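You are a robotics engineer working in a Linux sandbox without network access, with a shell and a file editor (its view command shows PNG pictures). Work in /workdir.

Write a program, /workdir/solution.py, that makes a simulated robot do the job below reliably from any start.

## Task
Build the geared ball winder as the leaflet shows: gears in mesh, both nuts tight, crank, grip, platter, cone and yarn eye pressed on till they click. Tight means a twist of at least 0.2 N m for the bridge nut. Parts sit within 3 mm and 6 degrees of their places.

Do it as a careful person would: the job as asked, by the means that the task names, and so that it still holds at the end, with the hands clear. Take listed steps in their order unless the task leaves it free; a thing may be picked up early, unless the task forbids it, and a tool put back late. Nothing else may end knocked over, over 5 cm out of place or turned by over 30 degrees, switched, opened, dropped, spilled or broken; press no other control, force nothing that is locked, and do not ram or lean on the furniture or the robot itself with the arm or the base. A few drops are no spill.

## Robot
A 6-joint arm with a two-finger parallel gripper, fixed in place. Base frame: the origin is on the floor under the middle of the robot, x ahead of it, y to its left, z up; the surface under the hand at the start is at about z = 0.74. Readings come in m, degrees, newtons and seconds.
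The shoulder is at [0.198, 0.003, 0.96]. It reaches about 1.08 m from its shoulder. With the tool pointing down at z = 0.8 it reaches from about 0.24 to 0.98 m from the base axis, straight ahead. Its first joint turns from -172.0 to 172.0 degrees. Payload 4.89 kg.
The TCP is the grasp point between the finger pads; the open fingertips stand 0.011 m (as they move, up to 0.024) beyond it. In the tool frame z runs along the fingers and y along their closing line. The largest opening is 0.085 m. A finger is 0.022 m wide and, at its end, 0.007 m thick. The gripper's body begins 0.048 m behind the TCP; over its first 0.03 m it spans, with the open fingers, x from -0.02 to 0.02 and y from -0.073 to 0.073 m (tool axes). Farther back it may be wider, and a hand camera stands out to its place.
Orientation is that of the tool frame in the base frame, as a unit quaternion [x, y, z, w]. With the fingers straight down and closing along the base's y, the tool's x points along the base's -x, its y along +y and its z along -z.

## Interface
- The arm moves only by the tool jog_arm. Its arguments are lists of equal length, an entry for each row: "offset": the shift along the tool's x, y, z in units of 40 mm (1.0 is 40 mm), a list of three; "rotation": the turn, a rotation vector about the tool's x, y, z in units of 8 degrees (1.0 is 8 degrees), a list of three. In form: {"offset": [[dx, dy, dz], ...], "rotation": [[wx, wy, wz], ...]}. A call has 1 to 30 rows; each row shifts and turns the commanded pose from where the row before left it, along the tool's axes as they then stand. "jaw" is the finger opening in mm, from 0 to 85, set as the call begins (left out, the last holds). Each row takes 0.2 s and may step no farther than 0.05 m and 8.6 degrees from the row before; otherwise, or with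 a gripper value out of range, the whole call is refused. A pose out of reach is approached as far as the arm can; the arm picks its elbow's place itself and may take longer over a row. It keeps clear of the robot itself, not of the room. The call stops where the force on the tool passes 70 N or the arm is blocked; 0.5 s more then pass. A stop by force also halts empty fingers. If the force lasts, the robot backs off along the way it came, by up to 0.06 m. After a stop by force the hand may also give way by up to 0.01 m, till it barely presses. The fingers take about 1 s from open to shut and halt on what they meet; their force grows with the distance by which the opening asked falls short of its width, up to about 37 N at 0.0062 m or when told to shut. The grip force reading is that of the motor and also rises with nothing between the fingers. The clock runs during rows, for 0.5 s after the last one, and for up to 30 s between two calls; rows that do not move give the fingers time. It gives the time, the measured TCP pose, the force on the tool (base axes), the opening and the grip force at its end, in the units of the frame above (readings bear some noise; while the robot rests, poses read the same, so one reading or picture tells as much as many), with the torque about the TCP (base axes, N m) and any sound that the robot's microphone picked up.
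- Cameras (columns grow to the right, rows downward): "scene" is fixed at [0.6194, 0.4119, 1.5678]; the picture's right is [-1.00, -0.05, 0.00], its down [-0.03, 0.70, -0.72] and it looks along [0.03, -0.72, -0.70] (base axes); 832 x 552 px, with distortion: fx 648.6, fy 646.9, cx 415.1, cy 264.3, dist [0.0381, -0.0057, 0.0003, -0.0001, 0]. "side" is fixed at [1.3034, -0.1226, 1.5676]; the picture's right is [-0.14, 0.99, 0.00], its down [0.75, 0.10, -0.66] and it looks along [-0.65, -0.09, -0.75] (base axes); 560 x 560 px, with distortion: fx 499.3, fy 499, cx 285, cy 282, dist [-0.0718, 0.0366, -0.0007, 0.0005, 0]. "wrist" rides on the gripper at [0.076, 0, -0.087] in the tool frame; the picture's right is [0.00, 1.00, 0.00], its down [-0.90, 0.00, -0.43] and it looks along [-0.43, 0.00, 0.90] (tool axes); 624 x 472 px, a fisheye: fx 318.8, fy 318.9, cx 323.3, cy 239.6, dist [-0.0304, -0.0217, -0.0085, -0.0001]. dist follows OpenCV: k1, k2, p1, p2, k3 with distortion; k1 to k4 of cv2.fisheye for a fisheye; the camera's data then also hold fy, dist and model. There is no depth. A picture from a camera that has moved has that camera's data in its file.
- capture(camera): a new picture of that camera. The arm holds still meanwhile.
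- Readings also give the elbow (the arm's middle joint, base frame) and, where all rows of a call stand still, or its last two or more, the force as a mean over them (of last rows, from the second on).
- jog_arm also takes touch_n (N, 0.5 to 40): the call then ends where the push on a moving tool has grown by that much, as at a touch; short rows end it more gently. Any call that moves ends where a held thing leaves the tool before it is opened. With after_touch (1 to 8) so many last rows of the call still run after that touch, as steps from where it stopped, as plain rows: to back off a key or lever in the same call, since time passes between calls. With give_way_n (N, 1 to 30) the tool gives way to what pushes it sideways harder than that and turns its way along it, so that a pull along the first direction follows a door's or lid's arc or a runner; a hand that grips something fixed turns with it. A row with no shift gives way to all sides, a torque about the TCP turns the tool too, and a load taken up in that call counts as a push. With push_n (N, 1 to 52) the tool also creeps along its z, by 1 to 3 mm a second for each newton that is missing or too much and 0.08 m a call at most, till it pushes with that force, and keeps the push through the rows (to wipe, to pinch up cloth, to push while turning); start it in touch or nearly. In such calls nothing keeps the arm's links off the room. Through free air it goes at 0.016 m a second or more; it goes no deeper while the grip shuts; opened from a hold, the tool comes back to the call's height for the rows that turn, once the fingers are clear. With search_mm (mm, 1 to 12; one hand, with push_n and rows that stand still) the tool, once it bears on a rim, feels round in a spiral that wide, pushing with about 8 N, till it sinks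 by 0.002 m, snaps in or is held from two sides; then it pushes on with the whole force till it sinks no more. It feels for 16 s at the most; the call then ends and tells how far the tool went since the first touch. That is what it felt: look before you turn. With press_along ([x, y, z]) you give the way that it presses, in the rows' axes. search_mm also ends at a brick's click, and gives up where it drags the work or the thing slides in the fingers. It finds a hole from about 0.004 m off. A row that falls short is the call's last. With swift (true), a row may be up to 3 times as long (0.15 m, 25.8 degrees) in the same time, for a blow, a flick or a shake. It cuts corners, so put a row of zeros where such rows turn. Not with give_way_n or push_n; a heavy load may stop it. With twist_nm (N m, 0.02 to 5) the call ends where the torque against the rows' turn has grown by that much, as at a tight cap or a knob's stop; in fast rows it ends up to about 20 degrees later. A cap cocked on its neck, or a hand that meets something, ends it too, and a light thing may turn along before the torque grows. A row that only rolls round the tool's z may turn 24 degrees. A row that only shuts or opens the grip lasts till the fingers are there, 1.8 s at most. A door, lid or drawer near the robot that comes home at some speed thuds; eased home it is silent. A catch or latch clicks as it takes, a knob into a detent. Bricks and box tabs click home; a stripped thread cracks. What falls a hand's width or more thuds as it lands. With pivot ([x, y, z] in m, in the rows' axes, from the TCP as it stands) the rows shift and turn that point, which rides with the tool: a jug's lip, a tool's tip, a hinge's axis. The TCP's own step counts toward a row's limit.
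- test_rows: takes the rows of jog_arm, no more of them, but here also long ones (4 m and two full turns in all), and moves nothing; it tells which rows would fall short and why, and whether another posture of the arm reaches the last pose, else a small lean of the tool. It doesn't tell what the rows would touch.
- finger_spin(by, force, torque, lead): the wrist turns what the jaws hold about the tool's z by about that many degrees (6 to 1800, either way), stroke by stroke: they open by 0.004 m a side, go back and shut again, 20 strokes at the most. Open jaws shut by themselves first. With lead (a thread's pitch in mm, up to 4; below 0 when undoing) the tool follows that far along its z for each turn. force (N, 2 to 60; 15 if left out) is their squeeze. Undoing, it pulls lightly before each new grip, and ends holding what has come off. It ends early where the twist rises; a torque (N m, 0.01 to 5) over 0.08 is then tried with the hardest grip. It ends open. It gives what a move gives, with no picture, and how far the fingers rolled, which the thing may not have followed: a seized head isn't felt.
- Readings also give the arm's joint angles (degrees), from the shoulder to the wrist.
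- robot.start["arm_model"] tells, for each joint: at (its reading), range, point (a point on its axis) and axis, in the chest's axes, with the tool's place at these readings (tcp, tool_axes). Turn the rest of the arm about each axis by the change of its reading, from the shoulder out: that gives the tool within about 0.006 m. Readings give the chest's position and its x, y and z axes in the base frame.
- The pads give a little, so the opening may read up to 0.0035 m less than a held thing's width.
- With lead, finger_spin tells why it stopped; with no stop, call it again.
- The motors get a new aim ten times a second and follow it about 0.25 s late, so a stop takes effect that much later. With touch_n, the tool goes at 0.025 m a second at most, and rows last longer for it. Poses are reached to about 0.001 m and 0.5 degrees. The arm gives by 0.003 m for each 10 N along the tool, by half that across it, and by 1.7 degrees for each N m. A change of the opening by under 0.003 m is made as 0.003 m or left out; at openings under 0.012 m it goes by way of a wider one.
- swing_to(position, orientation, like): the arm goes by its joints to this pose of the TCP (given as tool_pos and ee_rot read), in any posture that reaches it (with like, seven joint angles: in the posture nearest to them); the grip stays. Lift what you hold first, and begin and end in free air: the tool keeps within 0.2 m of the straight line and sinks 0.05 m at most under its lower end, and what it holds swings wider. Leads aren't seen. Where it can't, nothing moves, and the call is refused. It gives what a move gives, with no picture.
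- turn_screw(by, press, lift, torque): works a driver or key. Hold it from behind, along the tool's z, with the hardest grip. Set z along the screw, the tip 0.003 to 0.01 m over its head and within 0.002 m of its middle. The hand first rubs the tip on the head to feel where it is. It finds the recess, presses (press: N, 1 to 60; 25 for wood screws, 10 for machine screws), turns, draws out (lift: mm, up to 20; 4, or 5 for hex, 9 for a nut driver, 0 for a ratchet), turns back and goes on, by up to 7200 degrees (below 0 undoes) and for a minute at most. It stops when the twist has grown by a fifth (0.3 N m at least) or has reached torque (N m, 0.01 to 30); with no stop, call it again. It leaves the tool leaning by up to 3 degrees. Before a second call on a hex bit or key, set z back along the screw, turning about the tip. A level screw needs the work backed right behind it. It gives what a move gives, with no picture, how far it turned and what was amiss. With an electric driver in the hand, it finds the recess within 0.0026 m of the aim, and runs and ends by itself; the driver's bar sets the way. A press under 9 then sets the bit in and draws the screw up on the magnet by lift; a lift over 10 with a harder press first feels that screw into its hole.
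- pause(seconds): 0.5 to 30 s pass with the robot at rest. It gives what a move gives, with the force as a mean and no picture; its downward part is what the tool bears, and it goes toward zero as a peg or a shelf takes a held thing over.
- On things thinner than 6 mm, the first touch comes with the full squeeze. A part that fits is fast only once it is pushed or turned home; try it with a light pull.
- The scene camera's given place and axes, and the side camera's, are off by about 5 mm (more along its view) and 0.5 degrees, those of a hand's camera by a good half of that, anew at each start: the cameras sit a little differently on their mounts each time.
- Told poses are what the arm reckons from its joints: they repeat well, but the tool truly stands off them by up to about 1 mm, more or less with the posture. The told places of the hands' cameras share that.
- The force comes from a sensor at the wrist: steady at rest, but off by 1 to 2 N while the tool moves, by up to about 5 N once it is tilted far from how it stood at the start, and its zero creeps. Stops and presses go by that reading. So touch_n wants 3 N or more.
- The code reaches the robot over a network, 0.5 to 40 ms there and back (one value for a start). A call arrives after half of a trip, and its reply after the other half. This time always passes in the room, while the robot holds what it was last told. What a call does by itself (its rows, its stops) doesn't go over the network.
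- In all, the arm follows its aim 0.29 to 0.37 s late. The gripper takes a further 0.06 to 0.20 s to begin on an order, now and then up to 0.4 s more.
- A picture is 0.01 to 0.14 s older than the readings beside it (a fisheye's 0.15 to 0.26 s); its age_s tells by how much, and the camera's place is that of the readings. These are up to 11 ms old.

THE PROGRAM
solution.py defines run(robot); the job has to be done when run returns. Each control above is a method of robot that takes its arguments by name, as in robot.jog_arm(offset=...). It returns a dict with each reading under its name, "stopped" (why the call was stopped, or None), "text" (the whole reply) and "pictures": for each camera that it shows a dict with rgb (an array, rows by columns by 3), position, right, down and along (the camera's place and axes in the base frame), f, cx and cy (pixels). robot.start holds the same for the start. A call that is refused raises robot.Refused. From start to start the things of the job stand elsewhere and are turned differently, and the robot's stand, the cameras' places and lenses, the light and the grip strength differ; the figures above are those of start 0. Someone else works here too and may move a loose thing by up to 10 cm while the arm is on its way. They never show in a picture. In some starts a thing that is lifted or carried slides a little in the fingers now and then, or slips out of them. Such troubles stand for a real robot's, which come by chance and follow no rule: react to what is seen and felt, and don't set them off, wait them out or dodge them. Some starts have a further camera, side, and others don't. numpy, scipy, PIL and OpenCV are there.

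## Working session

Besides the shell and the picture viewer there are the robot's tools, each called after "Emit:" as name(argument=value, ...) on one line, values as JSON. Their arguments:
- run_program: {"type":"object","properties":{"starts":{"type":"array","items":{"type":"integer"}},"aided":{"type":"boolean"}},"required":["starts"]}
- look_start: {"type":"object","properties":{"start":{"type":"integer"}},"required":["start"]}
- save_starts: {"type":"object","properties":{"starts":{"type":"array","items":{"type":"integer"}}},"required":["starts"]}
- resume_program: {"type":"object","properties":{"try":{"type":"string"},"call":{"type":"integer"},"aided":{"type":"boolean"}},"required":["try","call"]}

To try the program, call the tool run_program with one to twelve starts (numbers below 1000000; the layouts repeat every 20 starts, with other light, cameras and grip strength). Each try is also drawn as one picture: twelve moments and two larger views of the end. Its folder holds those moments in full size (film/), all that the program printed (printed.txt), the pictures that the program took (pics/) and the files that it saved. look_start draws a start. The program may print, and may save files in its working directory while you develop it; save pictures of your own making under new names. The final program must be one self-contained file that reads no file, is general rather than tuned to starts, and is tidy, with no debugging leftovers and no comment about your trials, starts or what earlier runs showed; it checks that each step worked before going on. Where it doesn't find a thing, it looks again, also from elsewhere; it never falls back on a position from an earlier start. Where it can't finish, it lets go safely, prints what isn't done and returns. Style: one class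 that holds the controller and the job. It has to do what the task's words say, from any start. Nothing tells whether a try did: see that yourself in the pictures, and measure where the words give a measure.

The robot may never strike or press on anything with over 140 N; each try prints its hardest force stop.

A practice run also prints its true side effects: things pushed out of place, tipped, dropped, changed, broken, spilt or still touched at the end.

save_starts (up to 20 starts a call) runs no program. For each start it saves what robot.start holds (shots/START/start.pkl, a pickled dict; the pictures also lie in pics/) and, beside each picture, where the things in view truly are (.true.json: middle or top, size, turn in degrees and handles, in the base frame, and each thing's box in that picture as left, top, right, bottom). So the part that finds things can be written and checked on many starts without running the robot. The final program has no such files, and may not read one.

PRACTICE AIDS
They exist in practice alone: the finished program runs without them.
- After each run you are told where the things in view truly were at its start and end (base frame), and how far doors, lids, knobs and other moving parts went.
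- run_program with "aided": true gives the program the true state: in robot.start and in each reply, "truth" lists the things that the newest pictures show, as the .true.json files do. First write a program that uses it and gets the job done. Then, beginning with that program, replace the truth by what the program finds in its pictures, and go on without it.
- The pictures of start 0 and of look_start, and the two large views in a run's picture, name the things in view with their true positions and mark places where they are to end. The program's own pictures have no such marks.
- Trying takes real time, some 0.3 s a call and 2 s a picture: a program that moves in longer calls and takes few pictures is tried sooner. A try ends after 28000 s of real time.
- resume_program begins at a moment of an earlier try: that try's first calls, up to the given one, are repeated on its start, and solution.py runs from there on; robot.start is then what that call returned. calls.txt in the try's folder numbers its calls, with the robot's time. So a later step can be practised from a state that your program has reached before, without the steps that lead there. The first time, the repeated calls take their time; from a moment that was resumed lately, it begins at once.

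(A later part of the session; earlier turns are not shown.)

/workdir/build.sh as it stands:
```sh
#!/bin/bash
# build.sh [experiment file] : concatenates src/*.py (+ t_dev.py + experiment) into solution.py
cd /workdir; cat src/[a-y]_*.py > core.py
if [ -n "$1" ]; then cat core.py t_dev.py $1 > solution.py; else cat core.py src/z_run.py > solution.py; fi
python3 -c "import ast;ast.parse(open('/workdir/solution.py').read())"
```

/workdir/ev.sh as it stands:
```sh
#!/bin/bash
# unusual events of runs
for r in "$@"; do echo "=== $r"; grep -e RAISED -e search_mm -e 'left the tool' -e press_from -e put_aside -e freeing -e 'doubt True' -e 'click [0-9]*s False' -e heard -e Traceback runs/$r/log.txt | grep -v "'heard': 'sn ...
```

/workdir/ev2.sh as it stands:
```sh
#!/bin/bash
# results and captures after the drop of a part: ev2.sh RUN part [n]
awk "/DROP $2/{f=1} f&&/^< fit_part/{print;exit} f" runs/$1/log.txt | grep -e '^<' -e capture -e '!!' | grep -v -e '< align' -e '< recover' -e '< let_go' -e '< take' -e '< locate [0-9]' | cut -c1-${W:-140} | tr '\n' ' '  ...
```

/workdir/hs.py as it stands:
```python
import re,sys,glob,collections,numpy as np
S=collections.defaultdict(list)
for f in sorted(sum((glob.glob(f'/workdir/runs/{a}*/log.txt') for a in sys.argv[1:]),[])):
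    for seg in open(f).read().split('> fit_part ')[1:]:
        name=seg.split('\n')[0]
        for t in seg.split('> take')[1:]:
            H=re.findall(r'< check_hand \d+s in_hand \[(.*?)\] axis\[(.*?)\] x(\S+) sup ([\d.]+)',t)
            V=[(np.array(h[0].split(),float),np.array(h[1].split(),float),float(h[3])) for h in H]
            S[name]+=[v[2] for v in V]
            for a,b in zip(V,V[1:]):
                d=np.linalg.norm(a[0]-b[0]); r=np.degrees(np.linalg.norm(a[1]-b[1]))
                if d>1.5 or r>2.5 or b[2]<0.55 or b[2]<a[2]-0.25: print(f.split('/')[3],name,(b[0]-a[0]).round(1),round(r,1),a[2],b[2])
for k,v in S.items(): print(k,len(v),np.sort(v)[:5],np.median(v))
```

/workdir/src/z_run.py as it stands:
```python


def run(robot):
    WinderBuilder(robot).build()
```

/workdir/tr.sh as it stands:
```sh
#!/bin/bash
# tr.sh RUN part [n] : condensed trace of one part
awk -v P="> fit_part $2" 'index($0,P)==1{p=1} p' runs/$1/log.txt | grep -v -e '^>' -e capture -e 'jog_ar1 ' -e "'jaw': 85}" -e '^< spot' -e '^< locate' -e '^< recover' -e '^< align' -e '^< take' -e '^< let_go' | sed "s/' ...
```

```bash
cd /workdir && W=170 ./tr.sh 035_start209 "middle gear" 40; W=150 ./ev2.sh 035_start201 xx 1; awk '/#206 t333/{f=1} f' runs/035_start201/log.txt | grep -e '^<' -e 'left the tool' | grep -v -e align -e recover -e let_go -e '< take' -e '< locate' -e spot | cut -c1-150 | head -32
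```

```text
< top_grasp 1s 68 
  #142 t221 j5 {'jaw': 68.0} p[52.1  0.2 80.5] F[-0.7 -0.3 -0.4] g68.1   
  #144 t224 j7  p[-199.8  -54.9   39.6] F[-0.6 -0.2 -0.4] g68.1   
  #148 t228 j10 {'touch_n': 7} p[-199.6  -54.7    1.6] F[ 0.  -0.2 -0.1] g68.1   
  #149 t231 j7 {'jaw': 0} p[-199.5  -54.7    1.8] F[-0.3  0.2 -0.2] g52.0   
< close_on 8s  sup 0.85
  #150 t232 j4 {'touch_n': 8} p[-199.6  -54.7   22.6] F[ 0.   0.2 -0.4] g52.0   
< check_hand 9s in_hand [-0.85  0.01 22.96] axis[ 0.01 -0.   -1.  ] x168.7 sup 0.85  n43 
  #154 t243 j30  p[10.1  0.5 50.4] F[-0.1  0.3  0.1] g51.5   
< check_hand 17s in_hand [-1.58  0.01 17.93] axis[ 0.01  0.   -1.  ] x168.7 sup 0.80  n85 
< refit_placed 0s large gear [-60.27   0.51   1.73] tilt0.0 yaw120.0 0.77 0.77 n1 
< refit_placed 1s small gear [52.25  0.42  2.17] tilt0.0 yaw120.3 0.69 0.71 n4 
< hover RAISED RuntimeError('there is no room for the hand at the place of the middle gear') []
  #157 t251 j2  p[10.   0.5 50.7] F[0.1 0.4 0. ] g51.5   
  #158 t252 j2  p[ 9.8  0.3 70.7] F[-0.1 -0.3 -0.8] g51.5   
< hover RAISED RuntimeError('there is no room for the hand at the place of the middle gear') []
  #159 t254 j2  p[ 9.8  0.3 70.9] F[ 0.  -0.1 -0.8] g51.5   
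  #160 t257 j17 {'touch_n': 4} p[10.2  0.4 30.5] F[-0.7  0.  -0.6] g51.5 stopped in row 11: TOUCH
  #161 t259 j4 {'jaw': 68.0} p[ 9.3  0.9 30.2] F[-0.5  0.1 -0.3] g68.4   
  #162 t260 j4  p[ 9.3  0.5 69.9] F[-0.2  0.  -0.2] g68.4   
< put_aside 6s  
  #163 t262 j4 {'jaw': 85.0} p[ 9.3  0.5 69.9] F[-0.2 -0.1 -0.2] g85.3   
  #165 t266 j16  p[ 18.2  15.8 112.2] F[-0.4  0.  -0.4] g85.3   
  #169 t270 j13  p[ -5.7  10.8 112.4] F[-0.1  0.  -0.4] g85.3   
< confirm 23s True 0.64 [ 9.61  0.99 -0.  ] tilt0.0 yaw144.2  
== checkpoint 171 middle gear
< fit_part 83s  
< top_grasp 0s 34 
  #172 t280 j6 {'jaw': 34.0} p[ -6.1  11.3 112.2] F[-0.4  0.2 -0.2] g34.1   
  #174 t282 j6  p[-144.6 -114.5   45.5] F[-0.5 -0.3  0.1] g34.1   
  #178 t287 j10 {'touch_n': 7} p[-144.5 -114.3    7.2] F[-0.2 -0.1  0. ] g34.1   
  #179 t289 j7 {'jaw': 0} p[-144.5 -114.2    7.1] F[-0.1 -0.1  0. ] g17.9   
< close_on 5s  sup 0.92
  #180 t291 j4 {'touch_n': 8} p[-144.2 -114.3   28.2] F[-0.5  0.2 -0.5] g17.9   
< check_hand 2s in_hand [-0.02 -0.   27.99] axis[-0.    0.01 -1.  ] x165.1 sup 0.71  n43 
  #184 t299 j30  p[10.5 55.5 74.2] F[ 0.   0.5 -0.3] g17.9   3s
< check_hand 1s in_hand [-0.04 -0.04 28.05] axis[-0.01  0.01 -1.  ] x165.1 sup 0.76  n43 
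< hover 10s  
  #189 t308 j20 {'touch_n': 6} p[ 9.9 55.9 28.2] F[-0.4  0.3  0.6] g17.9 stopped in row 20: TOUCH
< insert 5s over 0.2 [ 9.65 56.3   0.2 ] tilt0.2 yaw119.9 
  #206 t333 jog_ar30  p[-312.5   52.6   70.3] F[0.6 0.  0.4] g0.0 stopped in row 9: the held thing left the tool; the commanded pose is now the measur
< hover RAISED RuntimeError('the arm was stopped on its way (stopped in row 9: the held thing left the tool; the commanded pose is now the measured on
< confirm 14s True 0.89 [-335.95   24.51  -16.04] tilt10.3 yaw-179.9  
< top_grasp 1s None 
< freeing 0s None 
< shove 6s True 
< confirm 7s True 0.94 [-353.65   35.69  -13.39] tilt10.3 yaw167.0  
< top_grasp 0s 70 
< close_on 5s  sup 0.98
< check_hand 1s in_hand [28.75 -0.13 22.67] axis[-0.  0. -1.] x89.9 sup 0.97  n43 
< check_hand 1s in_hand [28.75 -0.17 22.69] axis[-0.  0. -1.] x89.9 sup 0.87  n43 
< hover 7s  
< insert 1s over -0.3 [ 9.64  0.21 14.25] tilt0.1 yaw-180.0 
< check_seat 2s doubt False off [-0.2  0.3 -0.3] turned 0.2 [ 9.67  0.3  14.31] tilt0.2 yaw-180.0  sup 0.88 0.88 0.88 0.40 0.34 0.32 0.31
< fit_part 67s  
< top_grasp 0s 43 
< close_on 4s  sup 0.72
< check_hand 1s in_hand [-0.74 -0.06 29.22] axis[ 0.02 -0.   -1.  ] x-179.5 sup 0.78  n43 
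< check_hand 1s in_hand [-0.87 -0.05 29.22] axis[ 0.02 -0.   -1.  ] x-179.6 sup 0.70  n43 
< hover 6s  
< insert 1s over 5.8 [ 9.71 56.27 28.37] tilt0.3 yaw120.2 
< check_seat 2s doubt False off [-0.1 -0.2 -0.3] turned 7.3 [ 9.76 55.84 22.31] tilt0.1 yaw52.7  sup 0.83 0.82 0.28 0.29 0.25
< fit_part 103s  
< confirm 7s True 0.66 [-151.13  -41.64  -21.  ] tilt0.0 yaw139.8  
< top_grasp 0s 43 
< close_on 5s  sup 0.62
< check_hand 1s in_hand [-0.44 -0.13 28.91] axis[ 0.02 -0.   -1.  ] x179.8 sup 0.77  n43 
  #302 t654 jog_ar23  p[-149.3  -42.1   60.9] F[-0.1 -0.2  0.1] g0.0 stopped in row 5: the held thing left the tool; the commanded pose is now the mea
< hover RAISED RuntimeError('the arm was stopped on its way (stopped in row 5: the held thing left the tool; the commanded pose is now the measured on
< confirm 16s True 0.70 [-151.51  -41.78  -21.  ] tilt0.0 yaw130.9  
< top_grasp 0s 43 
< close_on 6s  sup 0.72
```

Emit:
run_program(starts=[212,213,214,215,216,217,218,219,220,223,225,227])

```text
start 212: the program ran to its end; ended at 1303 s after 619 calls; force stops 0; side effects: none; picture: runs/036_start212/film.png
truly, at the start (base frame, m): large gear middle [0.88, -0.202, 0.766], turned -135.0 degrees; middle gear middle [0.72, -0.083, 0.754], turned 18.0 degrees; small gear middle [0.817, -0.078, 0.766], turned -29.0 degrees; gear bridge middle [0.958, -0.074, 0.76], turned -135.0 degrees; bridge spacer middle [0.577, -0.182, 0.755], turned -17.0 degrees; bridge spacer middle [0.841, -0.301, 0.755], turned 145.0 degrees; guide pillar middle [0.442, -0.647, 0.792], turned -135.0 degrees; bridge nut middle [0.645, -0.204, 0.756], turned -78.0 degrees; bridge nut middle [0.525, -0.279, 0.756], turned 122.0 degrees; winder crank middle [0.473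, -0.432, 0.761], turned -135.0 degrees; crank grip middle [0.358, -0.532, 0.76], turned -124.0 degrees; cone platter middle [0.516, -0.571, 0.758], turned -88.0 degrees; winding cone middle [0.408, -0.415, 0.769], turned 24.0 degrees; yarn eye middle [0.438, -0.506, 0.756], turned 83.0 degrees
truly, at the end (base frame, m): large gear middle [0.721, -0.276, 0.789], turned -148.0 degrees; middle gear middle [0.672, -0.325, 0.777], turned 57.0 degrees; small gear middle [0.642, -0.355, 0.789], turned -45.0 degrees; gear bridge middle [0.671, -0.325, 0.787], turned -135.0 degrees; bridge spacer middle [0.631, -0.285, 0.776], turned -31.0 degrees; bridge spacer middle [0.712, -0.365, 0.776], turned 129.0 degrees; guide pillar middle [0.567, -0.353, 0.795], turned -105.0 degrees; bridge nut middle [0.632, -0.285, 0.799], turned -126.0 degrees; bridge nut middle [0.711, -0.365, 0.799], turned 103.0 degrees; winder crank middle [0.738, -0.26, 0.81], turned -135.0 degrees; crank grip middle [0.758, -0.24, 0.827], turned -178.0 degrees; cone platter middle [0.642, -0.355, 0.808], turned -71.0 degrees; winding cone middle [0.64, -0.357, 0.846], turned -135.0 degrees; yarn eye middle [0.567, -0.353, 0.845], turned 45.0 degrees
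built

start 213: the program ran to its end; ended at 1233 s after 604 calls; force stops 0; side effects: none; picture: runs/036_start213/film.png
truly, at the start (base frame, m): large gear middle [0.774, -0.308, 0.766], turned -135.0 degrees; middle gear middle [0.627, -0.206, 0.754], turned -101.0 degrees; small gear middle [0.733, -0.088, 0.766], turned -77.0 degrees; gear bridge middle [0.852, -0.18, 0.76], turned -135.0 degrees; bridge spacer middle [0.497, -0.306, 0.755], turned -143.0 degrees; bridge spacer middle [0.529, -0.27, 0.755], turned -127.0 degrees; guide pillar middle [0.336, -0.753, 0.792], turned -135.0 degrees; bridge nut middle [0.474, -0.346, 0.756], turned 138.0 degrees; bridge nut middle [0.403, -0.41, 0.756], turned -135.0 degrees; winder crank middle [0.377, -0.548, 0.761], turned 38.0 degrees; crank grip middle [0.236, -0.618, 0.76], turned -121.0 degrees; cone platter middle [0.421, -0.697, 0.758], turned 29.0 degrees; winding cone middle [0.299, -0.527, 0.769], turned -18.0 degrees; yarn eye middle [0.444, -0.605, 0.756], turned -41.0 degrees
truly, at the end (base frame, m): large gear middle [0.615, -0.382, 0.789], turned -147.0 degrees; middle gear middle [0.566, -0.432, 0.777], turned -57.0 degrees; small gear middle [0.536, -0.462, 0.789], turned -105.0 degrees; gear bridge middle [0.566, -0.432, 0.787], turned -135.0 degrees; bridge spacer middle [0.606, -0.471, 0.776], turned -143.0 degrees; bridge spacer middle [0.527, -0.392, 0.776], turned -127.0 degrees; guide pillar middle [0.462, -0.459, 0.795], turned -109.0 degrees; bridge nut middle [0.526, -0.392, 0.799], turned 109.0 degrees; bridge nut middle [0.606, -0.471, 0.799], turned -163.0 degrees; winder crank middle [0.632, -0.366, 0.81], turned -136.0 degrees; crank grip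 middle [0.653, -0.346, 0.827], turned -177.0 degrees; cone platter middle [0.536, -0.462, 0.808], turned 42.0 degrees; winding cone middle [0.534, -0.464, 0.846], turned -135.0 degrees; yarn eye middle [0.462, -0.459, 0.845], turned 45.0 degrees
built

start 214: the program ran to its end; ended at 1329 s after 612 calls; force stops 0; side effects: none; picture: runs/036_start214/film.png
truly, at the start (base frame, m): large gear middle [0.896, -0.183, 0.766], turned 43.0 degrees; middle gear middle [0.766, -0.102, 0.754], turned -16.0 degrees; small gear middle [0.832, -0.002, 0.766], turned 77.0 degrees; gear bridge middle [0.958, -0.074, 0.76], turned -135.0 degrees; bridge spacer middle [0.734, -0.16, 0.755], turned 95.0 degrees; bridge spacer middle [0.655, -0.147, 0.755], turned 1.0 degrees; guide pillar middle [0.442, -0.647, 0.792], turned -135.0 degrees; bridge nut middle [0.591, -0.225, 0.756], turned 151.0 degrees; bridge nut middle [0.758, -0.384, 0.756], turned 119.0 degrees; winder crank middle [0.347, -0.397, 0.761], turned 161.0 degrees; crank grip middle [0.431, -0.458, 0.76], turned -122.0 degrees; cone platter middle [0.354, -0.585, 0.758], turned -24.0 degrees; winding cone middle [0.477, -0.705, 0.767], turned -175.0 degrees; yarn eye middle [0.468, -0.407, 0.756], turned 179.0 degrees
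truly, at the end (base frame, m): large gear middle [0.721, -0.276, 0.789], turned 32.0 degrees; middle gear middle [0.672, -0.325, 0.777], turned 12.0 degrees; small gear middle [0.642, -0.355, 0.789], turned 44.0 degrees; gear bridge middle [0.672, -0.326, 0.787], turned -135.0 degrees; bridge spacer middle [0.712, -0.365, 0.776], turned 83.0 degrees; bridge spacer middle [0.633, -0.286, 0.776], turned -9.0 degrees; guide pillar middle [0.568, -0.353, 0.795], turned -105.0 degrees; bridge nut middle [0.712, -0.364, 0.799], turned 132.0 degrees; bridge nut middle [0.633, -0.285, 0.799], turned 102.0 degrees; winder crank middle [0.738, -0.26, 0.81], turned -136.0 degrees; crank grip middle [0.759, -0.24, 0.827], turned 168.0 degrees; cone platter middle [0.642, -0.355, 0.808], turned 6.0 degrees; winding cone middle [0.64, -0.357, 0.846], turned -135.0 degrees; yarn eye middle [0.568, -0.353, 0.845], turned 45.0 degrees
built

start 215: the program ran to its end; ended at 1324 s after 641 calls; force stops 0; side effects: none; picture: runs/036_start215/film.png
truly, at the start (base frame, m): large gear middle [0.845, -0.095, 0.766], turned -135.0 degrees; middle gear middle [0.699, 0.012, 0.754], turned -132.0 degrees; small gear middle [0.919, -0.055, 0.766], turned -46.0 degrees; gear bridge middle [0.923, 0.032, 0.76], turned -135.0 degrees; bridge spacer middle [0.731, -0.272, 0.755], turned -99.0 degrees; bridge spacer middle [0.717, -0.075, 0.755], turned 7.0 degrees; guide pillar middle [0.407, -0.541, 0.792], turned -135.0 degrees; bridge nut middle [0.554, -0.13, 0.756], turned -56.0 degrees; bridge nut middle [0.602, -0.056, 0.756], turned 104.0 degrees; winder crank middle [0.292, -0.348, 0.761], turned 69.0 degrees; crank grip middle [0.383, -0.448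, 0.76], turned -167.0 degrees; cone platter middle [0.487, -0.505, 0.758], turned -150.0 degrees; winding cone middle [0.44, -0.354, 0.77], turned 130.0 degrees; yarn eye middle [0.328, -0.273, 0.756], turned -13.0 degrees; cream napkin middle [0.379, -0.72, 0.762], its own corners [[0.486, -0.728, 0.741], [0.372, -0.787, 0.741], [0.308, -0.813, 0.741], [0.396, -0.66, 0.785]], 24% lying open
truly, at the end (base frame, m): large gear middle [0.686, -0.17, 0.789], turned -148.0 degrees; middle gear middle [0.637, -0.219, 0.777], turned -101.0 degrees; small gear middle [0.607, -0.249, 0.789], turned -75.0 degrees; gear bridge middle [0.638, -0.219, 0.787], turned -135.0 degrees; bridge spacer middle [0.598, -0.179, 0.776], turned -100.0 degrees; bridge spacer middle [0.677, -0.259, 0.776], turned -18.0 degrees; guide pillar middle [0.533, -0.246, 0.795], turned -117.0 degrees; bridge nut middle [0.677, -0.258, 0.799], turned -75.0 degrees; bridge nut middle [0.597, -0.179, 0.799], turned 73.0 degrees; winder crank middle [0.703, -0.153, 0.81], turned -136.0 degrees; crank grip middle [0.724, -0.134, 0.827], turned 133.0 degrees; cone platter middle [0.607, -0.249, 0.808], turned -124.0 degrees; winding cone middle [0.605, -0.251, 0.846], turned -135.0 degrees; yarn eye middle [0.533, -0.246, 0.845], turned 44.0 degrees; cream napkin middle [0.379, -0.72, 0.762], its own corners [[0.486, -0.728, 0.741], [0.372, -0.787, 0.741], [0.308, -0.813, 0.741], [0.396, -0.66, 0.785]], 24% lying open
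built

start 216: the program ran to its end; ended at 1258 s after 612 calls; force stops 0; side effects: none; picture: runs/036_start216/film.png
truly, at the start (base frame, m): large gear middle [0.845, -0.166, 0.766], turned -135.0 degrees; middle gear middle [0.746, -0.103, 0.754], turned -135.0 degrees; small gear middle [0.806, -0.069, 0.766], turned 137.0 degrees; gear bridge middle [0.923, -0.039, 0.76], turned -135.0 degrees; bridge spacer middle [0.791, -0.284, 0.755], turned 129.0 degrees; bridge spacer middle [0.426, -0.262, 0.755], turned 114.0 degrees; guide pillar middle [0.407, -0.612, 0.792], turned -135.0 degrees; bridge nut middle [0.603, -0.117, 0.756], turned -57.0 degrees; bridge nut middle [0.655, -0.091, 0.756], turned -101.0 degrees; winder crank middle [0.328, -0.403, 0.761], turned -132.0 degrees; crank grip middle [0.274, -0.489, 0.76], turned -97.0 degrees; cone platter middle [0.391, -0.487, 0.758], turned 125.0 degrees; winding cone middle [0.34, -0.603, 0.767], turned 113.0 degrees; yarn eye middle [0.403, -0.366, 0.756], turned -160.0 degrees
truly, at the end (base frame, m): large gear middle [0.686, -0.241, 0.789], turned -148.0 degrees; middle gear middle [0.637, -0.29, 0.777], turned -101.0 degrees; small gear middle [0.607, -0.32, 0.789], turned 104.0 degrees; gear bridge middle [0.637, -0.29, 0.787], turned -135.0 degrees; bridge spacer middle [0.676, -0.33, 0.776], turned 115.0 degrees; bridge spacer middle [0.598, -0.251, 0.776], turned 117.0 degrees; guide pillar middle [0.532, -0.318, 0.795], turned -113.0 degrees; bridge nut middle [0.677, -0.329, 0.799], turned -107.0 degrees; bridge nut middle [0.597, -0.25, 0.799], turned -129.0 degrees; winder crank middle [0.703, -0.225, 0.81], turned -136.0 degrees; crank grip middle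 [0.724, -0.205, 0.827], turned 178.0 degrees; cone platter middle [0.607, -0.32, 0.808], turned 143.0 degrees; winding cone middle [0.605, -0.322, 0.846], turned -136.0 degrees; yarn eye middle [0.532, -0.318, 0.845], turned -135.0 degrees
built

start 217: the program ran to its end; ended at 1251 s after 605 calls; force stops 0; side effects: none; picture: runs/036_start217/film.png
truly, at the start (base frame, m): large gear middle [0.801, -0.182, 0.766], turned 33.0 degrees; middle gear middle [0.711, -0.138, 0.754], turned -135.0 degrees; small gear middle [0.757, -0.058, 0.766], turned 172.0 degrees; gear bridge middle [0.887, -0.074, 0.76], turned -135.0 degrees; bridge spacer middle [0.518, -0.271, 0.755], turned 134.0 degrees; bridge spacer middle [0.646, -0.431, 0.755], turned -114.0 degrees; guide pillar middle [0.371, -0.647, 0.792], turned -135.0 degrees; bridge nut middle [0.651, -0.114, 0.756], turned -174.0 degrees; bridge nut middle [0.439, -0.304, 0.756], turned -135.0 degrees; winder crank middle [0.403, -0.546, 0.761], turned 165.0 degrees; crank grip middle [0.328, -0.433, 0.76], turned 167.0 degrees; cone platter middle [0.499, -0.512, 0.758], turned -135.0 degrees; winding cone middle [0.447, -0.682, 0.765], turned 23.0 degrees; yarn eye middle [0.282, -0.455, 0.756], turned -154.0 degrees; ball winder base middle [0.608, -0.318, 0.777], turned -135.0 degrees; ball winder kit board middle [0.576, -0.286, 0.753], turned -135.0 degrees
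truly, at the end (base frame, m): large gear middle [0.651, -0.276, 0.789], turned 21.0 degrees; middle gear middle [0.601, -0.325, 0.777], turned -101.0 degrees; small gear middle [0.572, -0.355, 0.789], turned 135.0 degrees; gear bridge middle [0.601, -0.325, 0.787], turned -135.0 degrees; bridge spacer middle [0.642, -0.365, 0.776], turned 121.0 degrees; bridge spacer middle [0.562, -0.286, 0.776], turned -113.0 degrees; guide pillar middle [0.498, -0.353, 0.795], turned -108.0 degrees; bridge nut middle [0.641, -0.364, 0.799], turned 164.0 degrees; bridge nut middle [0.562, -0.285, 0.799], turned -130.0 degrees; winder crank middle [0.668, -0.26, 0.81], turned -135.0 degrees; crank grip middle [0.688, -0.24, 0.827], turned 166.0 degrees; cone platter middle [0.572, -0.355, 0.808], turned -121.0 degrees; winding cone middle [0.57, -0.357, 0.846], turned -136.0 degrees; yarn eye middle [0.498, -0.353, 0.845], turned 45.0 degrees; ball winder base middle [0.608, -0.318, 0.777], turned -135.0 degrees; ball winder kit board middle [0.577, -0.286, 0.753], turned -135.0 degrees
built

start 218: the program ran to its end; ended at 1288 s after 628 calls; force stops 0; side effects: none; picture: runs/036_start218/film.png
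truly, at the start (base frame, m): large gear middle [0.739, -0.272, 0.766], turned -135.0 degrees; middle gear middle [0.63, -0.202, 0.754], turned -147.0 degrees; small gear middle [0.757, -0.052, 0.766], turned -118.0 degrees; gear bridge middle [0.817, -0.145, 0.76], turned -135.0 degrees; bridge spacer middle [0.542, -0.174, 0.755], turned -28.0 degrees; bridge spacer middle [0.535, -0.219, 0.755], turned 78.0 degrees; guide pillar middle [0.301, -0.718, 0.792], turned -135.0 degrees; bridge nut middle [0.687, -0.392, 0.756], turned 36.0 degrees; bridge nut middle [0.424, -0.263, 0.756], turned -68.0 degrees; winder crank middle [0.279, -0.493, 0.761], turned 48.0 degrees; crank grip middle [0.183, -0.564, 0.76], turned -105.0 degrees; cone platter middle [0.37, -0.607, 0.758], turned -17.0 degrees; winding cone middle [0.236, -0.585, 0.769], turned -80.0 degrees; yarn eye middle [0.238, -0.733, 0.748], turned 39.0 degrees; ball winder kit board middle [0.506, -0.357, 0.753], turned -135.0 degrees; ball winder base middle [0.537, -0.389, 0.777], turned -135.0 degrees
truly, at the end (base frame, m): large gear middle [0.58, -0.347, 0.789], turned -148.0 degrees; middle gear middle [0.531, -0.396, 0.777], turned -100.0 degrees; small gear middle [0.501, -0.426, 0.789], turned -170.0 degrees; gear bridge middle [0.531, -0.397, 0.787], turned -135.0 degrees; bridge spacer middle [0.492, -0.357, 0.776], turned -49.0 degrees; bridge spacer middle [0.571, -0.436, 0.776], turned 81.0 degrees; guide pillar middle [0.427, -0.423, 0.795], turned -120.0 degrees; bridge nut middle [0.491, -0.356, 0.799], turned -14.0 degrees; bridge nut middle [0.57, -0.435, 0.799], turned -121.0 degrees; winder crank middle [0.597, -0.33, 0.81], turned -136.0 degrees; crank grip middle [0.617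, -0.31, 0.827], turned 157.0 degrees; cone platter middle [0.501, -0.426, 0.808], turned -8.0 degrees; winding cone middle [0.499, -0.428, 0.846], turned -135.0 degrees; yarn eye middle [0.427, -0.424, 0.845], turned 45.0 degrees; ball winder kit board middle [0.506, -0.357, 0.753], turned -135.0 degrees; ball winder base middle [0.538, -0.389, 0.777], turned -135.0 degrees
built

start 219: the program ran to its end; ended at 1254 s after 637 calls; force stops 0; side effects: none; picture: runs/036_start219/film.png
truly, at the start (base frame, m): large gear middle [0.704, -0.166, 0.766], turned -135.0 degrees; middle gear middle [0.546, -0.031, 0.754], turned -17.0 degrees; small gear middle [0.695, 0.041, 0.766], turned 37.0 degrees; gear bridge middle [0.781, -0.039, 0.76], turned -135.0 degrees; bridge spacer middle [0.492, -0.071, 0.755], turned -171.0 degrees; bridge spacer middle [0.601, -0.155, 0.755], turned 7.0 degrees; guide pillar middle [0.265, -0.612, 0.792], turned -135.0 degrees; bridge nut middle [0.46, -0.155, 0.756], turned -49.0 degrees; bridge nut middle [0.625, -0.319, 0.756], turned 53.0 degrees; winder crank middle [0.24, -0.357, 0.761], turned 54.0 degrees; crank grip middle [0.19, -0.611, 0.755], turned 175.0 degrees; cone platter middle [0.329, -0.542, 0.758], turned 70.0 degrees; winding cone middle [0.148, -0.411, 0.77], turned 173.0 degrees; yarn eye middle [0.179, -0.502, 0.756], turned 68.0 degrees; cream napkin middle [0.237, -0.791, 0.762], its own corners [[0.344, -0.799, 0.741], [0.231, -0.857, 0.741], [0.167, -0.884, 0.741], [0.254, -0.731, 0.785]], 24% lying open
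truly, at the end (base frame, m): large gear middle [0.545, -0.241, 0.789], turned -159.0 degrees; middle gear middle [0.496, -0.29, 0.777], turned 11.0 degrees; small gear middle [0.465, -0.32, 0.789], turned -15.0 degrees; gear bridge middle [0.496, -0.29, 0.787], turned -135.0 degrees; bridge spacer middle [0.536, -0.329, 0.776], turned 161.0 degrees; bridge spacer middle [0.456, -0.25, 0.776], turned -6.0 degrees; guide pillar middle [0.392, -0.317, 0.795], turned -106.0 degrees; bridge nut middle [0.456, -0.25, 0.799], turned -76.0 degrees; bridge nut middle [0.535, -0.329, 0.799], turned 10.0 degrees; winder crank middle [0.562, -0.224, 0.81], turned -136.0 degrees; crank grip middle [0.582, -0.204, 0.827], turned -173.0 degrees; cone platter middle [0.465, -0.32, 0.808], turned 100.0 degrees; winding cone middle [0.464, -0.322, 0.846], turned -134.0 degrees; yarn eye middle [0.392, -0.317, 0.845], turned 45.0 degrees; cream napkin middle [0.237, -0.791, 0.762], its own corners [[0.344, -0.799, 0.741], [0.231, -0.857, 0.741], [0.167, -0.884, 0.741], [0.254, -0.731, 0.785]], 24% lying open
built

start 220: the program ran to its end; ended at 1362 s after 652 calls; force stops 0; side effects: none; picture: runs/036_start220/film.png
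truly, at the start (base frame, m): large gear middle [0.892, -0.159, 0.766], turned -42.0 degrees; middle gear middle [0.781, -0.138, 0.754], turned -135.0 degrees; small gear middle [0.841, -0.012, 0.766], turned -158.0 degrees; gear bridge middle [0.958, -0.074, 0.76], turned -135.0 degrees; bridge spacer middle [0.718, -0.12, 0.755], turned 67.0 degrees; bridge spacer middle [0.622, -0.213, 0.755], turned 172.0 degrees; guide pillar middle [0.442, -0.647, 0.792], turned -135.0 degrees; bridge nut middle [0.535, -0.23, 0.756], turned 94.0 degrees; bridge nut middle [0.809, -0.212, 0.756], turned 43.0 degrees; winder crank middle [0.397, -0.616, 0.761], turned 25.0 degrees; crank grip middle [0.45, -0.523, 0.76], turned 41.0 degrees; cone platter middle [0.537, -0.596, 0.758], turned 121.0 degrees; winding cone middle [0.242, -0.705, 0.759], turned 40.0 degrees; yarn eye middle [0.409, -0.403, 0.756], turned -113.0 degrees; ball winder kit board middle [0.647, -0.286, 0.753], turned -135.0 degrees; ball winder base middle [0.679, -0.318, 0.777], turned -135.0 degrees
truly, at the end (base frame, m): large gear middle [0.721, -0.276, 0.789], turned -51.0 degrees; middle gear middle [0.672, -0.325, 0.777], turned -101.0 degrees; small gear middle [0.642, -0.355, 0.789], turned 164.0 degrees; gear bridge middle [0.672, -0.325, 0.787], turned -136.0 degrees; bridge spacer middle [0.712, -0.365, 0.776], turned 51.0 degrees; bridge spacer middle [0.633, -0.285, 0.776], turned 157.0 degrees; guide pillar middle [0.568, -0.353, 0.795], turned -104.0 degrees; bridge nut middle [0.632, -0.285, 0.799], turned 70.0 degrees; bridge nut middle [0.711, -0.364, 0.799], turned 12.0 degrees; winder crank middle [0.738, -0.259, 0.81], turned -135.0 degrees; crank grip middle [0.758, -0.239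, 0.827], turned 145.0 degrees; cone platter middle [0.642, -0.355, 0.808], turned 137.0 degrees; winding cone middle [0.64, -0.357, 0.846], turned -136.0 degrees; yarn eye middle [0.568, -0.353, 0.845], turned 45.0 degrees; ball winder kit board middle [0.647, -0.286, 0.753], turned -135.0 degrees; ball winder base middle [0.679, -0.318, 0.777], turned -135.0 degrees
built

start 223: the program ran to its end; ended at 1314 s after 916 calls; force stops 0; side effects: none; picture: runs/036_start223/film.png
truly, at the start (base frame, m): large gear middle [0.618, -0.021, 0.766], turned 58.0 degrees; middle gear middle [0.64, -0.138, 0.754], turned -135.0 degrees; small gear middle [0.728, -0.2, 0.766], turned 38.0 degrees; gear bridge middle [0.817, -0.074, 0.76], turned -135.0 degrees; bridge spacer middle [0.519, -0.197, 0.755], turned -73.0 degrees; bridge spacer middle [0.498, -0.122, 0.755], turned -72.0 degrees; guide pillar middle [0.301, -0.647, 0.792], turned -135.0 degrees; bridge nut middle [0.411, -0.278, 0.756], turned -153.0 degrees; bridge nut middle [0.465, -0.18, 0.756], turned -49.0 degrees; winder crank middle [0.211, -0.487, 0.761], turned 105.0 degrees; crank grip middle [0.172, -0.552, 0.76], turned -87.0 degrees; cone platter middle [0.343, -0.465, 0.758], turned -57.0 degrees; winding cone middle [0.425, -0.751, 0.761], turned -103.0 degrees; yarn eye middle [0.295, -0.398, 0.756], turned 141.0 degrees; ball winder kit board middle [0.506, -0.286, 0.753], turned -135.0 degrees; ball winder base middle [0.537, -0.318, 0.777], turned -135.0 degrees
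truly, at the end (base frame, m): large gear middle [0.58, -0.276, 0.789], turned 33.0 degrees; middle gear middle [0.531, -0.325, 0.777], turned -102.0 degrees; small gear middle [0.501, -0.355, 0.789], turned 15.0 degrees; gear bridge middle [0.531, -0.325, 0.787], turned -135.0 degrees; bridge spacer middle [0.571, -0.365, 0.776], turned -89.0 degrees; bridge spacer middle [0.492, -0.286, 0.776], turned -89.0 degrees; guide pillar middle [0.427, -0.354, 0.795], turned -120.0 degrees; bridge nut middle [0.57, -0.365, 0.799], turned 165.0 degrees; bridge nut middle [0.491, -0.285, 0.799], turned -78.0 degrees; winder crank middle [0.597, -0.26, 0.81], turned -135.0 degrees; crank grip middle [0.617, -0.24, 0.827], turned 27.0 degrees; cone platter middle [0.501, -0.355, 0.808], turned -29.0 degrees; winding cone middle [0.499, -0.357, 0.846], turned -135.0 degrees; yarn eye middle [0.427, -0.354, 0.845], turned 45.0 degrees; ball winder kit board middle [0.506, -0.287, 0.753], turned -135.0 degrees; ball winder base middle [0.538, -0.318, 0.777], turned -135.0 degrees
built

start 225: the program ran to its end; ended at 1294 s after 626 calls; force stops 0; side effects: none; picture: runs/036_start225/film.png
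truly, at the start (base frame, m): large gear middle [0.81, -0.131, 0.766], turned -135.0 degrees; middle gear middle [0.693, -0.047, 0.754], turned 145.0 degrees; small gear middle [0.644, 0.042, 0.766], turned 37.0 degrees; gear bridge middle [0.887, -0.004, 0.76], turned -135.0 degrees; bridge spacer middle [0.722, -0.114, 0.755], turned 152.0 degrees; bridge spacer middle [0.638, -0.075, 0.755], turned 53.0 degrees; guide pillar middle [0.371, -0.576, 0.792], turned -135.0 degrees; bridge nut middle [0.622, -0.029, 0.756], turned 164.0 degrees; bridge nut middle [0.489, -0.204, 0.756], turned 158.0 degrees; winder crank middle [0.323, -0.501, 0.761], turned -79.0 degrees; crank grip middle [0.535, -0.524, 0.754], turned 4.0 degrees; cone platter middle [0.346, -0.305, 0.758], turned -50.0 degrees; winding cone middle [0.47, -0.46, 0.769], turned -46.0 degrees; yarn eye middle [0.249, -0.445, 0.756], turned -71.0 degrees; ball winder base middle [0.608, -0.247, 0.777], turned -135.0 degrees; ball winder kit board middle [0.576, -0.216, 0.753], turned -135.0 degrees
truly, at the end (base frame, m): large gear middle [0.651, -0.206, 0.789], turned -148.0 degrees; middle gear middle [0.601, -0.255, 0.777], turned 169.0 degrees; small gear middle [0.571, -0.285, 0.789], turned -13.0 degrees; gear bridge middle [0.601, -0.255, 0.787], turned -135.0 degrees; bridge spacer middle [0.562, -0.215, 0.776], turned 141.0 degrees; bridge spacer middle [0.641, -0.294, 0.776], turned 23.0 degrees; guide pillar middle [0.497, -0.283, 0.795], turned -108.0 degrees; bridge nut middle [0.562, -0.215, 0.799], turned 136.0 degrees; bridge nut middle [0.641, -0.294, 0.799], turned 133.0 degrees; winder crank middle [0.668, -0.189, 0.81], turned -135.0 degrees; crank grip middle [0.688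, -0.169, 0.827], turned 101.0 degrees; cone platter middle [0.571, -0.285, 0.808], turned -29.0 degrees; winding cone middle [0.569, -0.286, 0.846], turned -136.0 degrees; yarn eye middle [0.497, -0.283, 0.845], turned 45.0 degrees; ball winder base middle [0.608, -0.248, 0.777], turned -135.0 degrees; ball winder kit board middle [0.576, -0.216, 0.753], turned -135.0 degrees
built

start 227: the program ran to its end; ended at 1207 s after 579 calls; force stops 0; side effects: none; picture: runs/036_start227/film.png
truly, at the start (base frame, m): large gear middle [0.739, -0.202, 0.766], turned -135.0 degrees; middle gear middle [0.658, -0.143, 0.754], turned 148.0 degrees; small gear middle [0.631, -0.04, 0.766], turned -158.0 degrees; gear bridge middle [0.817, -0.074, 0.76], turned -135.0 degrees; bridge spacer middle [0.373, -0.246, 0.755], turned -125.0 degrees; bridge spacer middle [0.481, -0.191, 0.755], turned -135.0 degrees; guide pillar middle [0.301, -0.647, 0.792], turned -135.0 degrees; bridge nut middle [0.441, -0.212, 0.756], turned 71.0 degrees; bridge nut middle [0.521, -0.114, 0.756], turned 49.0 degrees; winder crank middle [0.344, -0.472, 0.761], turned -120.0 degrees; crank grip middle [0.251, -0.354, 0.76], turned 130.0 degrees; cone platter middle [0.39, -0.6, 0.758], turned 70.0 degrees; winding cone middle [0.291, -0.536, 0.77], turned 135.0 degrees; yarn eye middle [0.249, -0.628, 0.756], turned 105.0 degrees; ball winder kit board middle [0.506, -0.286, 0.753], turned -135.0 degrees; ball winder base middle [0.537, -0.318, 0.777], turned -135.0 degrees
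truly, at the end (base frame, m): large gear middle [0.579, -0.276, 0.789], turned -136.0 degrees; middle gear middle [0.53, -0.325, 0.777], turned -169.0 degrees; small gear middle [0.501, -0.355, 0.789], turned 165.0 degrees; gear bridge middle [0.531, -0.326, 0.787], turned -135.0 degrees; bridge spacer middle [0.491, -0.286, 0.776], turned -124.0 degrees; bridge spacer middle [0.571, -0.365, 0.776], turned -148.0 degrees; guide pillar middle [0.426, -0.353, 0.795], turned -120.0 degrees; bridge nut middle [0.491, -0.286, 0.799], turned 42.0 degrees; bridge nut middle [0.57, -0.365, 0.799], turned -17.0 degrees; winder crank middle [0.596, -0.259, 0.81], turned -136.0 degrees; crank grip middle [0.617, -0.239, 0.827], turned 136.0 degrees; cone platter middle [0.501, -0.355, 0.808], turned 104.0 degrees; winding cone middle [0.499, -0.357, 0.846], turned -136.0 degrees; yarn eye middle [0.426, -0.353, 0.845], turned 46.0 degrees; ball winder kit board middle [0.506, -0.286, 0.753], turned -135.0 degrees; ball winder base middle [0.538, -0.318, 0.777], turned -135.0 degrees
built
```

```bash
cd /workdir; N=6 W=120 ./ev.sh $(ls runs | grep ^036) | grep -v '> freeing'; python3 hs.py 035 | tail -15; python3 hs.py 036 | tail -15
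```

```text
=== 036_start212
  #217 t361 jog_ar7 {'push_n': 9, , 'search_mm': 3} p[ 10.5 -30.8  36.5] F[-0.4  1.2  4.3] g54.0 stopped in row 7: it sa
  #265 t595 jog_ar7 {'push_n': 9, , 'search_mm': 3} p[  9.8 -55.7  57.4] F[-0.3  1.2  7.2] g25.7 stopped in row 7: it sa
< freeing 23s w17 o33 lean 0 cost 42.7 [ 119.85 -177.22  -21.06] tilt0.0 yaw90.0 
=== 036_start213
< close_on RAISED RuntimeError('the crank is not where it was') ['0.15']
=== 036_start214
  #208 t352 jog_ar7 {'push_n': 9, , 'search_mm': 3} p[  9.7 -28.2  36.5] F[-0.2  0.5  4.1] g54.0 stopped in row 7: it sa
< freeing 3s w46 o62 lean 0 cost 5.0 [ 365.12 -111.97    1.81] tilt84.3 yaw-11.5 
=== 036_start215
  #198 t326 jog_ar4 {'touch_n': 8} p[-370.4   54.5   28.5] F[ 0.1 -0.1 -0.3] g40.4 stopped in row 4: the held thing left
< check_hand RAISED RuntimeError('the bridge slipped out of the fingers') []
  #406 t969 jog_ar30  p[181.4  -4.  145.7] F[-0.7 -0.2  0.7] g0.0 stopped in row 16: the held thing left the tool; the c
< hover RAISED RuntimeError('the arm was stopped on its way (stopped in row 16: the held thing left the tool; the comman
=== 036_start216
  #207 t333 jog_ar7 {'push_n': 9, , 'search_mm': 3} p[ 9.7 29.6 35.6] F[-1.5  1.2  4.6] g54.0 stopped in row 7: it sank 
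< freeing 2s w46 o62 lean 0 cost 5.0 [  71.17 -112.74    1.76] tilt84.0 yaw7.2 
=== 036_start217
< freeing 1s w46 o62 lean 0 cost 5.0 [286.79 -52.38  12.23] tilt99.7 yaw-172.1 
=== 036_start218
  #233 t377 jog_ar7 {'push_n': 9, , 'search_mm': 3} p[ 9.7 55.6 57.5] F[-1.1 -0.4  7.2] g25.5 stopped in row 7: it sank 
< freeing 4s w34 o50 lean 11 cost 19.9 [373.43 -19.52  -9.27] tilt101.5 yaw-125.9 
=== 036_start219
< close_on RAISED RuntimeError('the small gear is not where it was') ['0.12']
  #224 t350 jog_ar7 {'push_n': 9, , 'search_mm': 3} p[10.5 29.6 36.3] F[0.6 1.2 4.1] g54.0 stopped in row 7: it sank and
< freeing 2s w26 o37 lean 0 cost 5.5 [325.45   7.63  -1.73] tilt103.5 yaw74.6 
=== 036_start220
  #208 t346 jog_ar7 {'push_n': 9, , 'search_mm': 3} p[  9.6 -28.4  35.5] F[-1.2  0.8  5.5] g53.9 stopped in row 7: it sa
  #321 t824 jog_ar30  p[192.6   9.8  90.2] F[-0.2 -0.2  0.9] g0.0 stopped in row 4: the held thing left the tool; the co
< hover RAISED RuntimeError('the arm was stopped on its way (stopped in row 4: the held thing left the tool; the command
< freeing 4s w46 o62 lean 0 cost 5.0 [192.61  32.81   6.4 ] tilt104.2 yaw-36.3 
=== 036_start223
  #208 t332 jog_ar7 {'push_n': 9, , 'search_mm': 3} p[10.3 29.4 43.3] F[-1.5  1.3  3.5] g54.0 stopped in row 7: it sank 
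  #211 t339 jog_ar7 {'push_n': 9, , 'search_mm': 3} p[ 9.3 28.2 35.9] F[-0.5  1.6  5.8] g54.0 stopped in row 7: it sank 
< close_on RAISED RuntimeError('the nut is not where it was') ['0.04']
< freeing 4s w46 o62 lean 0 cost 5.0 [  76.32 -111.76    2.5 ] tilt91.6 yaw2.1 
=== 036_start225
< freeing 6s w38 o54 lean 12 cost 9.3 [221.38  -7.63  -2.36] tilt102.1 yaw-121.2 
=== 036_start227
035_start209 middle gear [-0.7  0.  -5. ] 0.0 0.85 0.8
large gear 24 [0.77 0.78 0.78 0.8  0.8 ] 0.82
small gear 25 [0.69 0.72 0.72 0.73 0.73] 0.75
middle gear 24 [0.77 0.78 0.8  0.8  0.8 ] 0.82
spacer 48 [0.66 0.67 0.67 0.68 0.69] 0.74
bridge 28 [0.82 0.86 0.86 0.86 0.87] 0.91
nut 49 [0.62 0.69 0.69 0.69 0.7 ] 0.73
platter 24 [0.72 0.73 0.76 0.76 0.78] 0.83
crank 26 [0.58 0.6  0.62 0.62 0.64] 0.7
cone 59 [0.72 0.73 0.74 0.75 0.76] 0.88
grip 52 [0.62 0.65 0.66 0.68 0.69] 0.785
pillar 24 [0.64 0.65 0.65 0.66 0.66] 0.71
eye 50 [0.66 0.67 0.67 0.67 0.67] 0.73
036_start214 nut [-1.1  0.1  1.3] 0.6 0.76 0.82
036_start220 grip [-2.6  0.3  2.5] 1.3 0.72 0.81
036_start225 cone [ 0.3 -1.   1.3] 1.1 0.89 0.79
large gear 24 [0.75 0.78 0.78 0.79 0.79] 0.805
small gear 25 [0.71 0.72 0.72 0.73 0.73] 0.75
middle gear 24 [0.77 0.79 0.8  0.8  0.81] 0.815
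spacer 48 [0.64 0.67 0.68 0.69 0.69] 0.775
bridge 26 [0.84 0.85 0.86 0.86 0.86] 0.915
nut 51 [0.62 0.67 0.67 0.68 0.68] 0.74
platter 24 [0.76 0.77 0.78 0.79 0.8 ] 0.815
crank 27 [0.63 0.64 0.64 0.64 0.65] 0.7
cone 59 [0.76 0.77 0.78 0.79 0.79] 0.87
grip 54 [0.62 0.67 0.69 0.69 0.69] 0.765
pillar 24 [0.62 0.65 0.67 0.68 0.69] 0.745
eye 50 [0.63 0.64 0.67 0.67 0.68] 0.735
```

```bash
cd /workdir && cp -r src src_bak7 && printf '0.45 11\n\n' > drop.txt && ./build.sh x8.py
```

```text
(no output)
```

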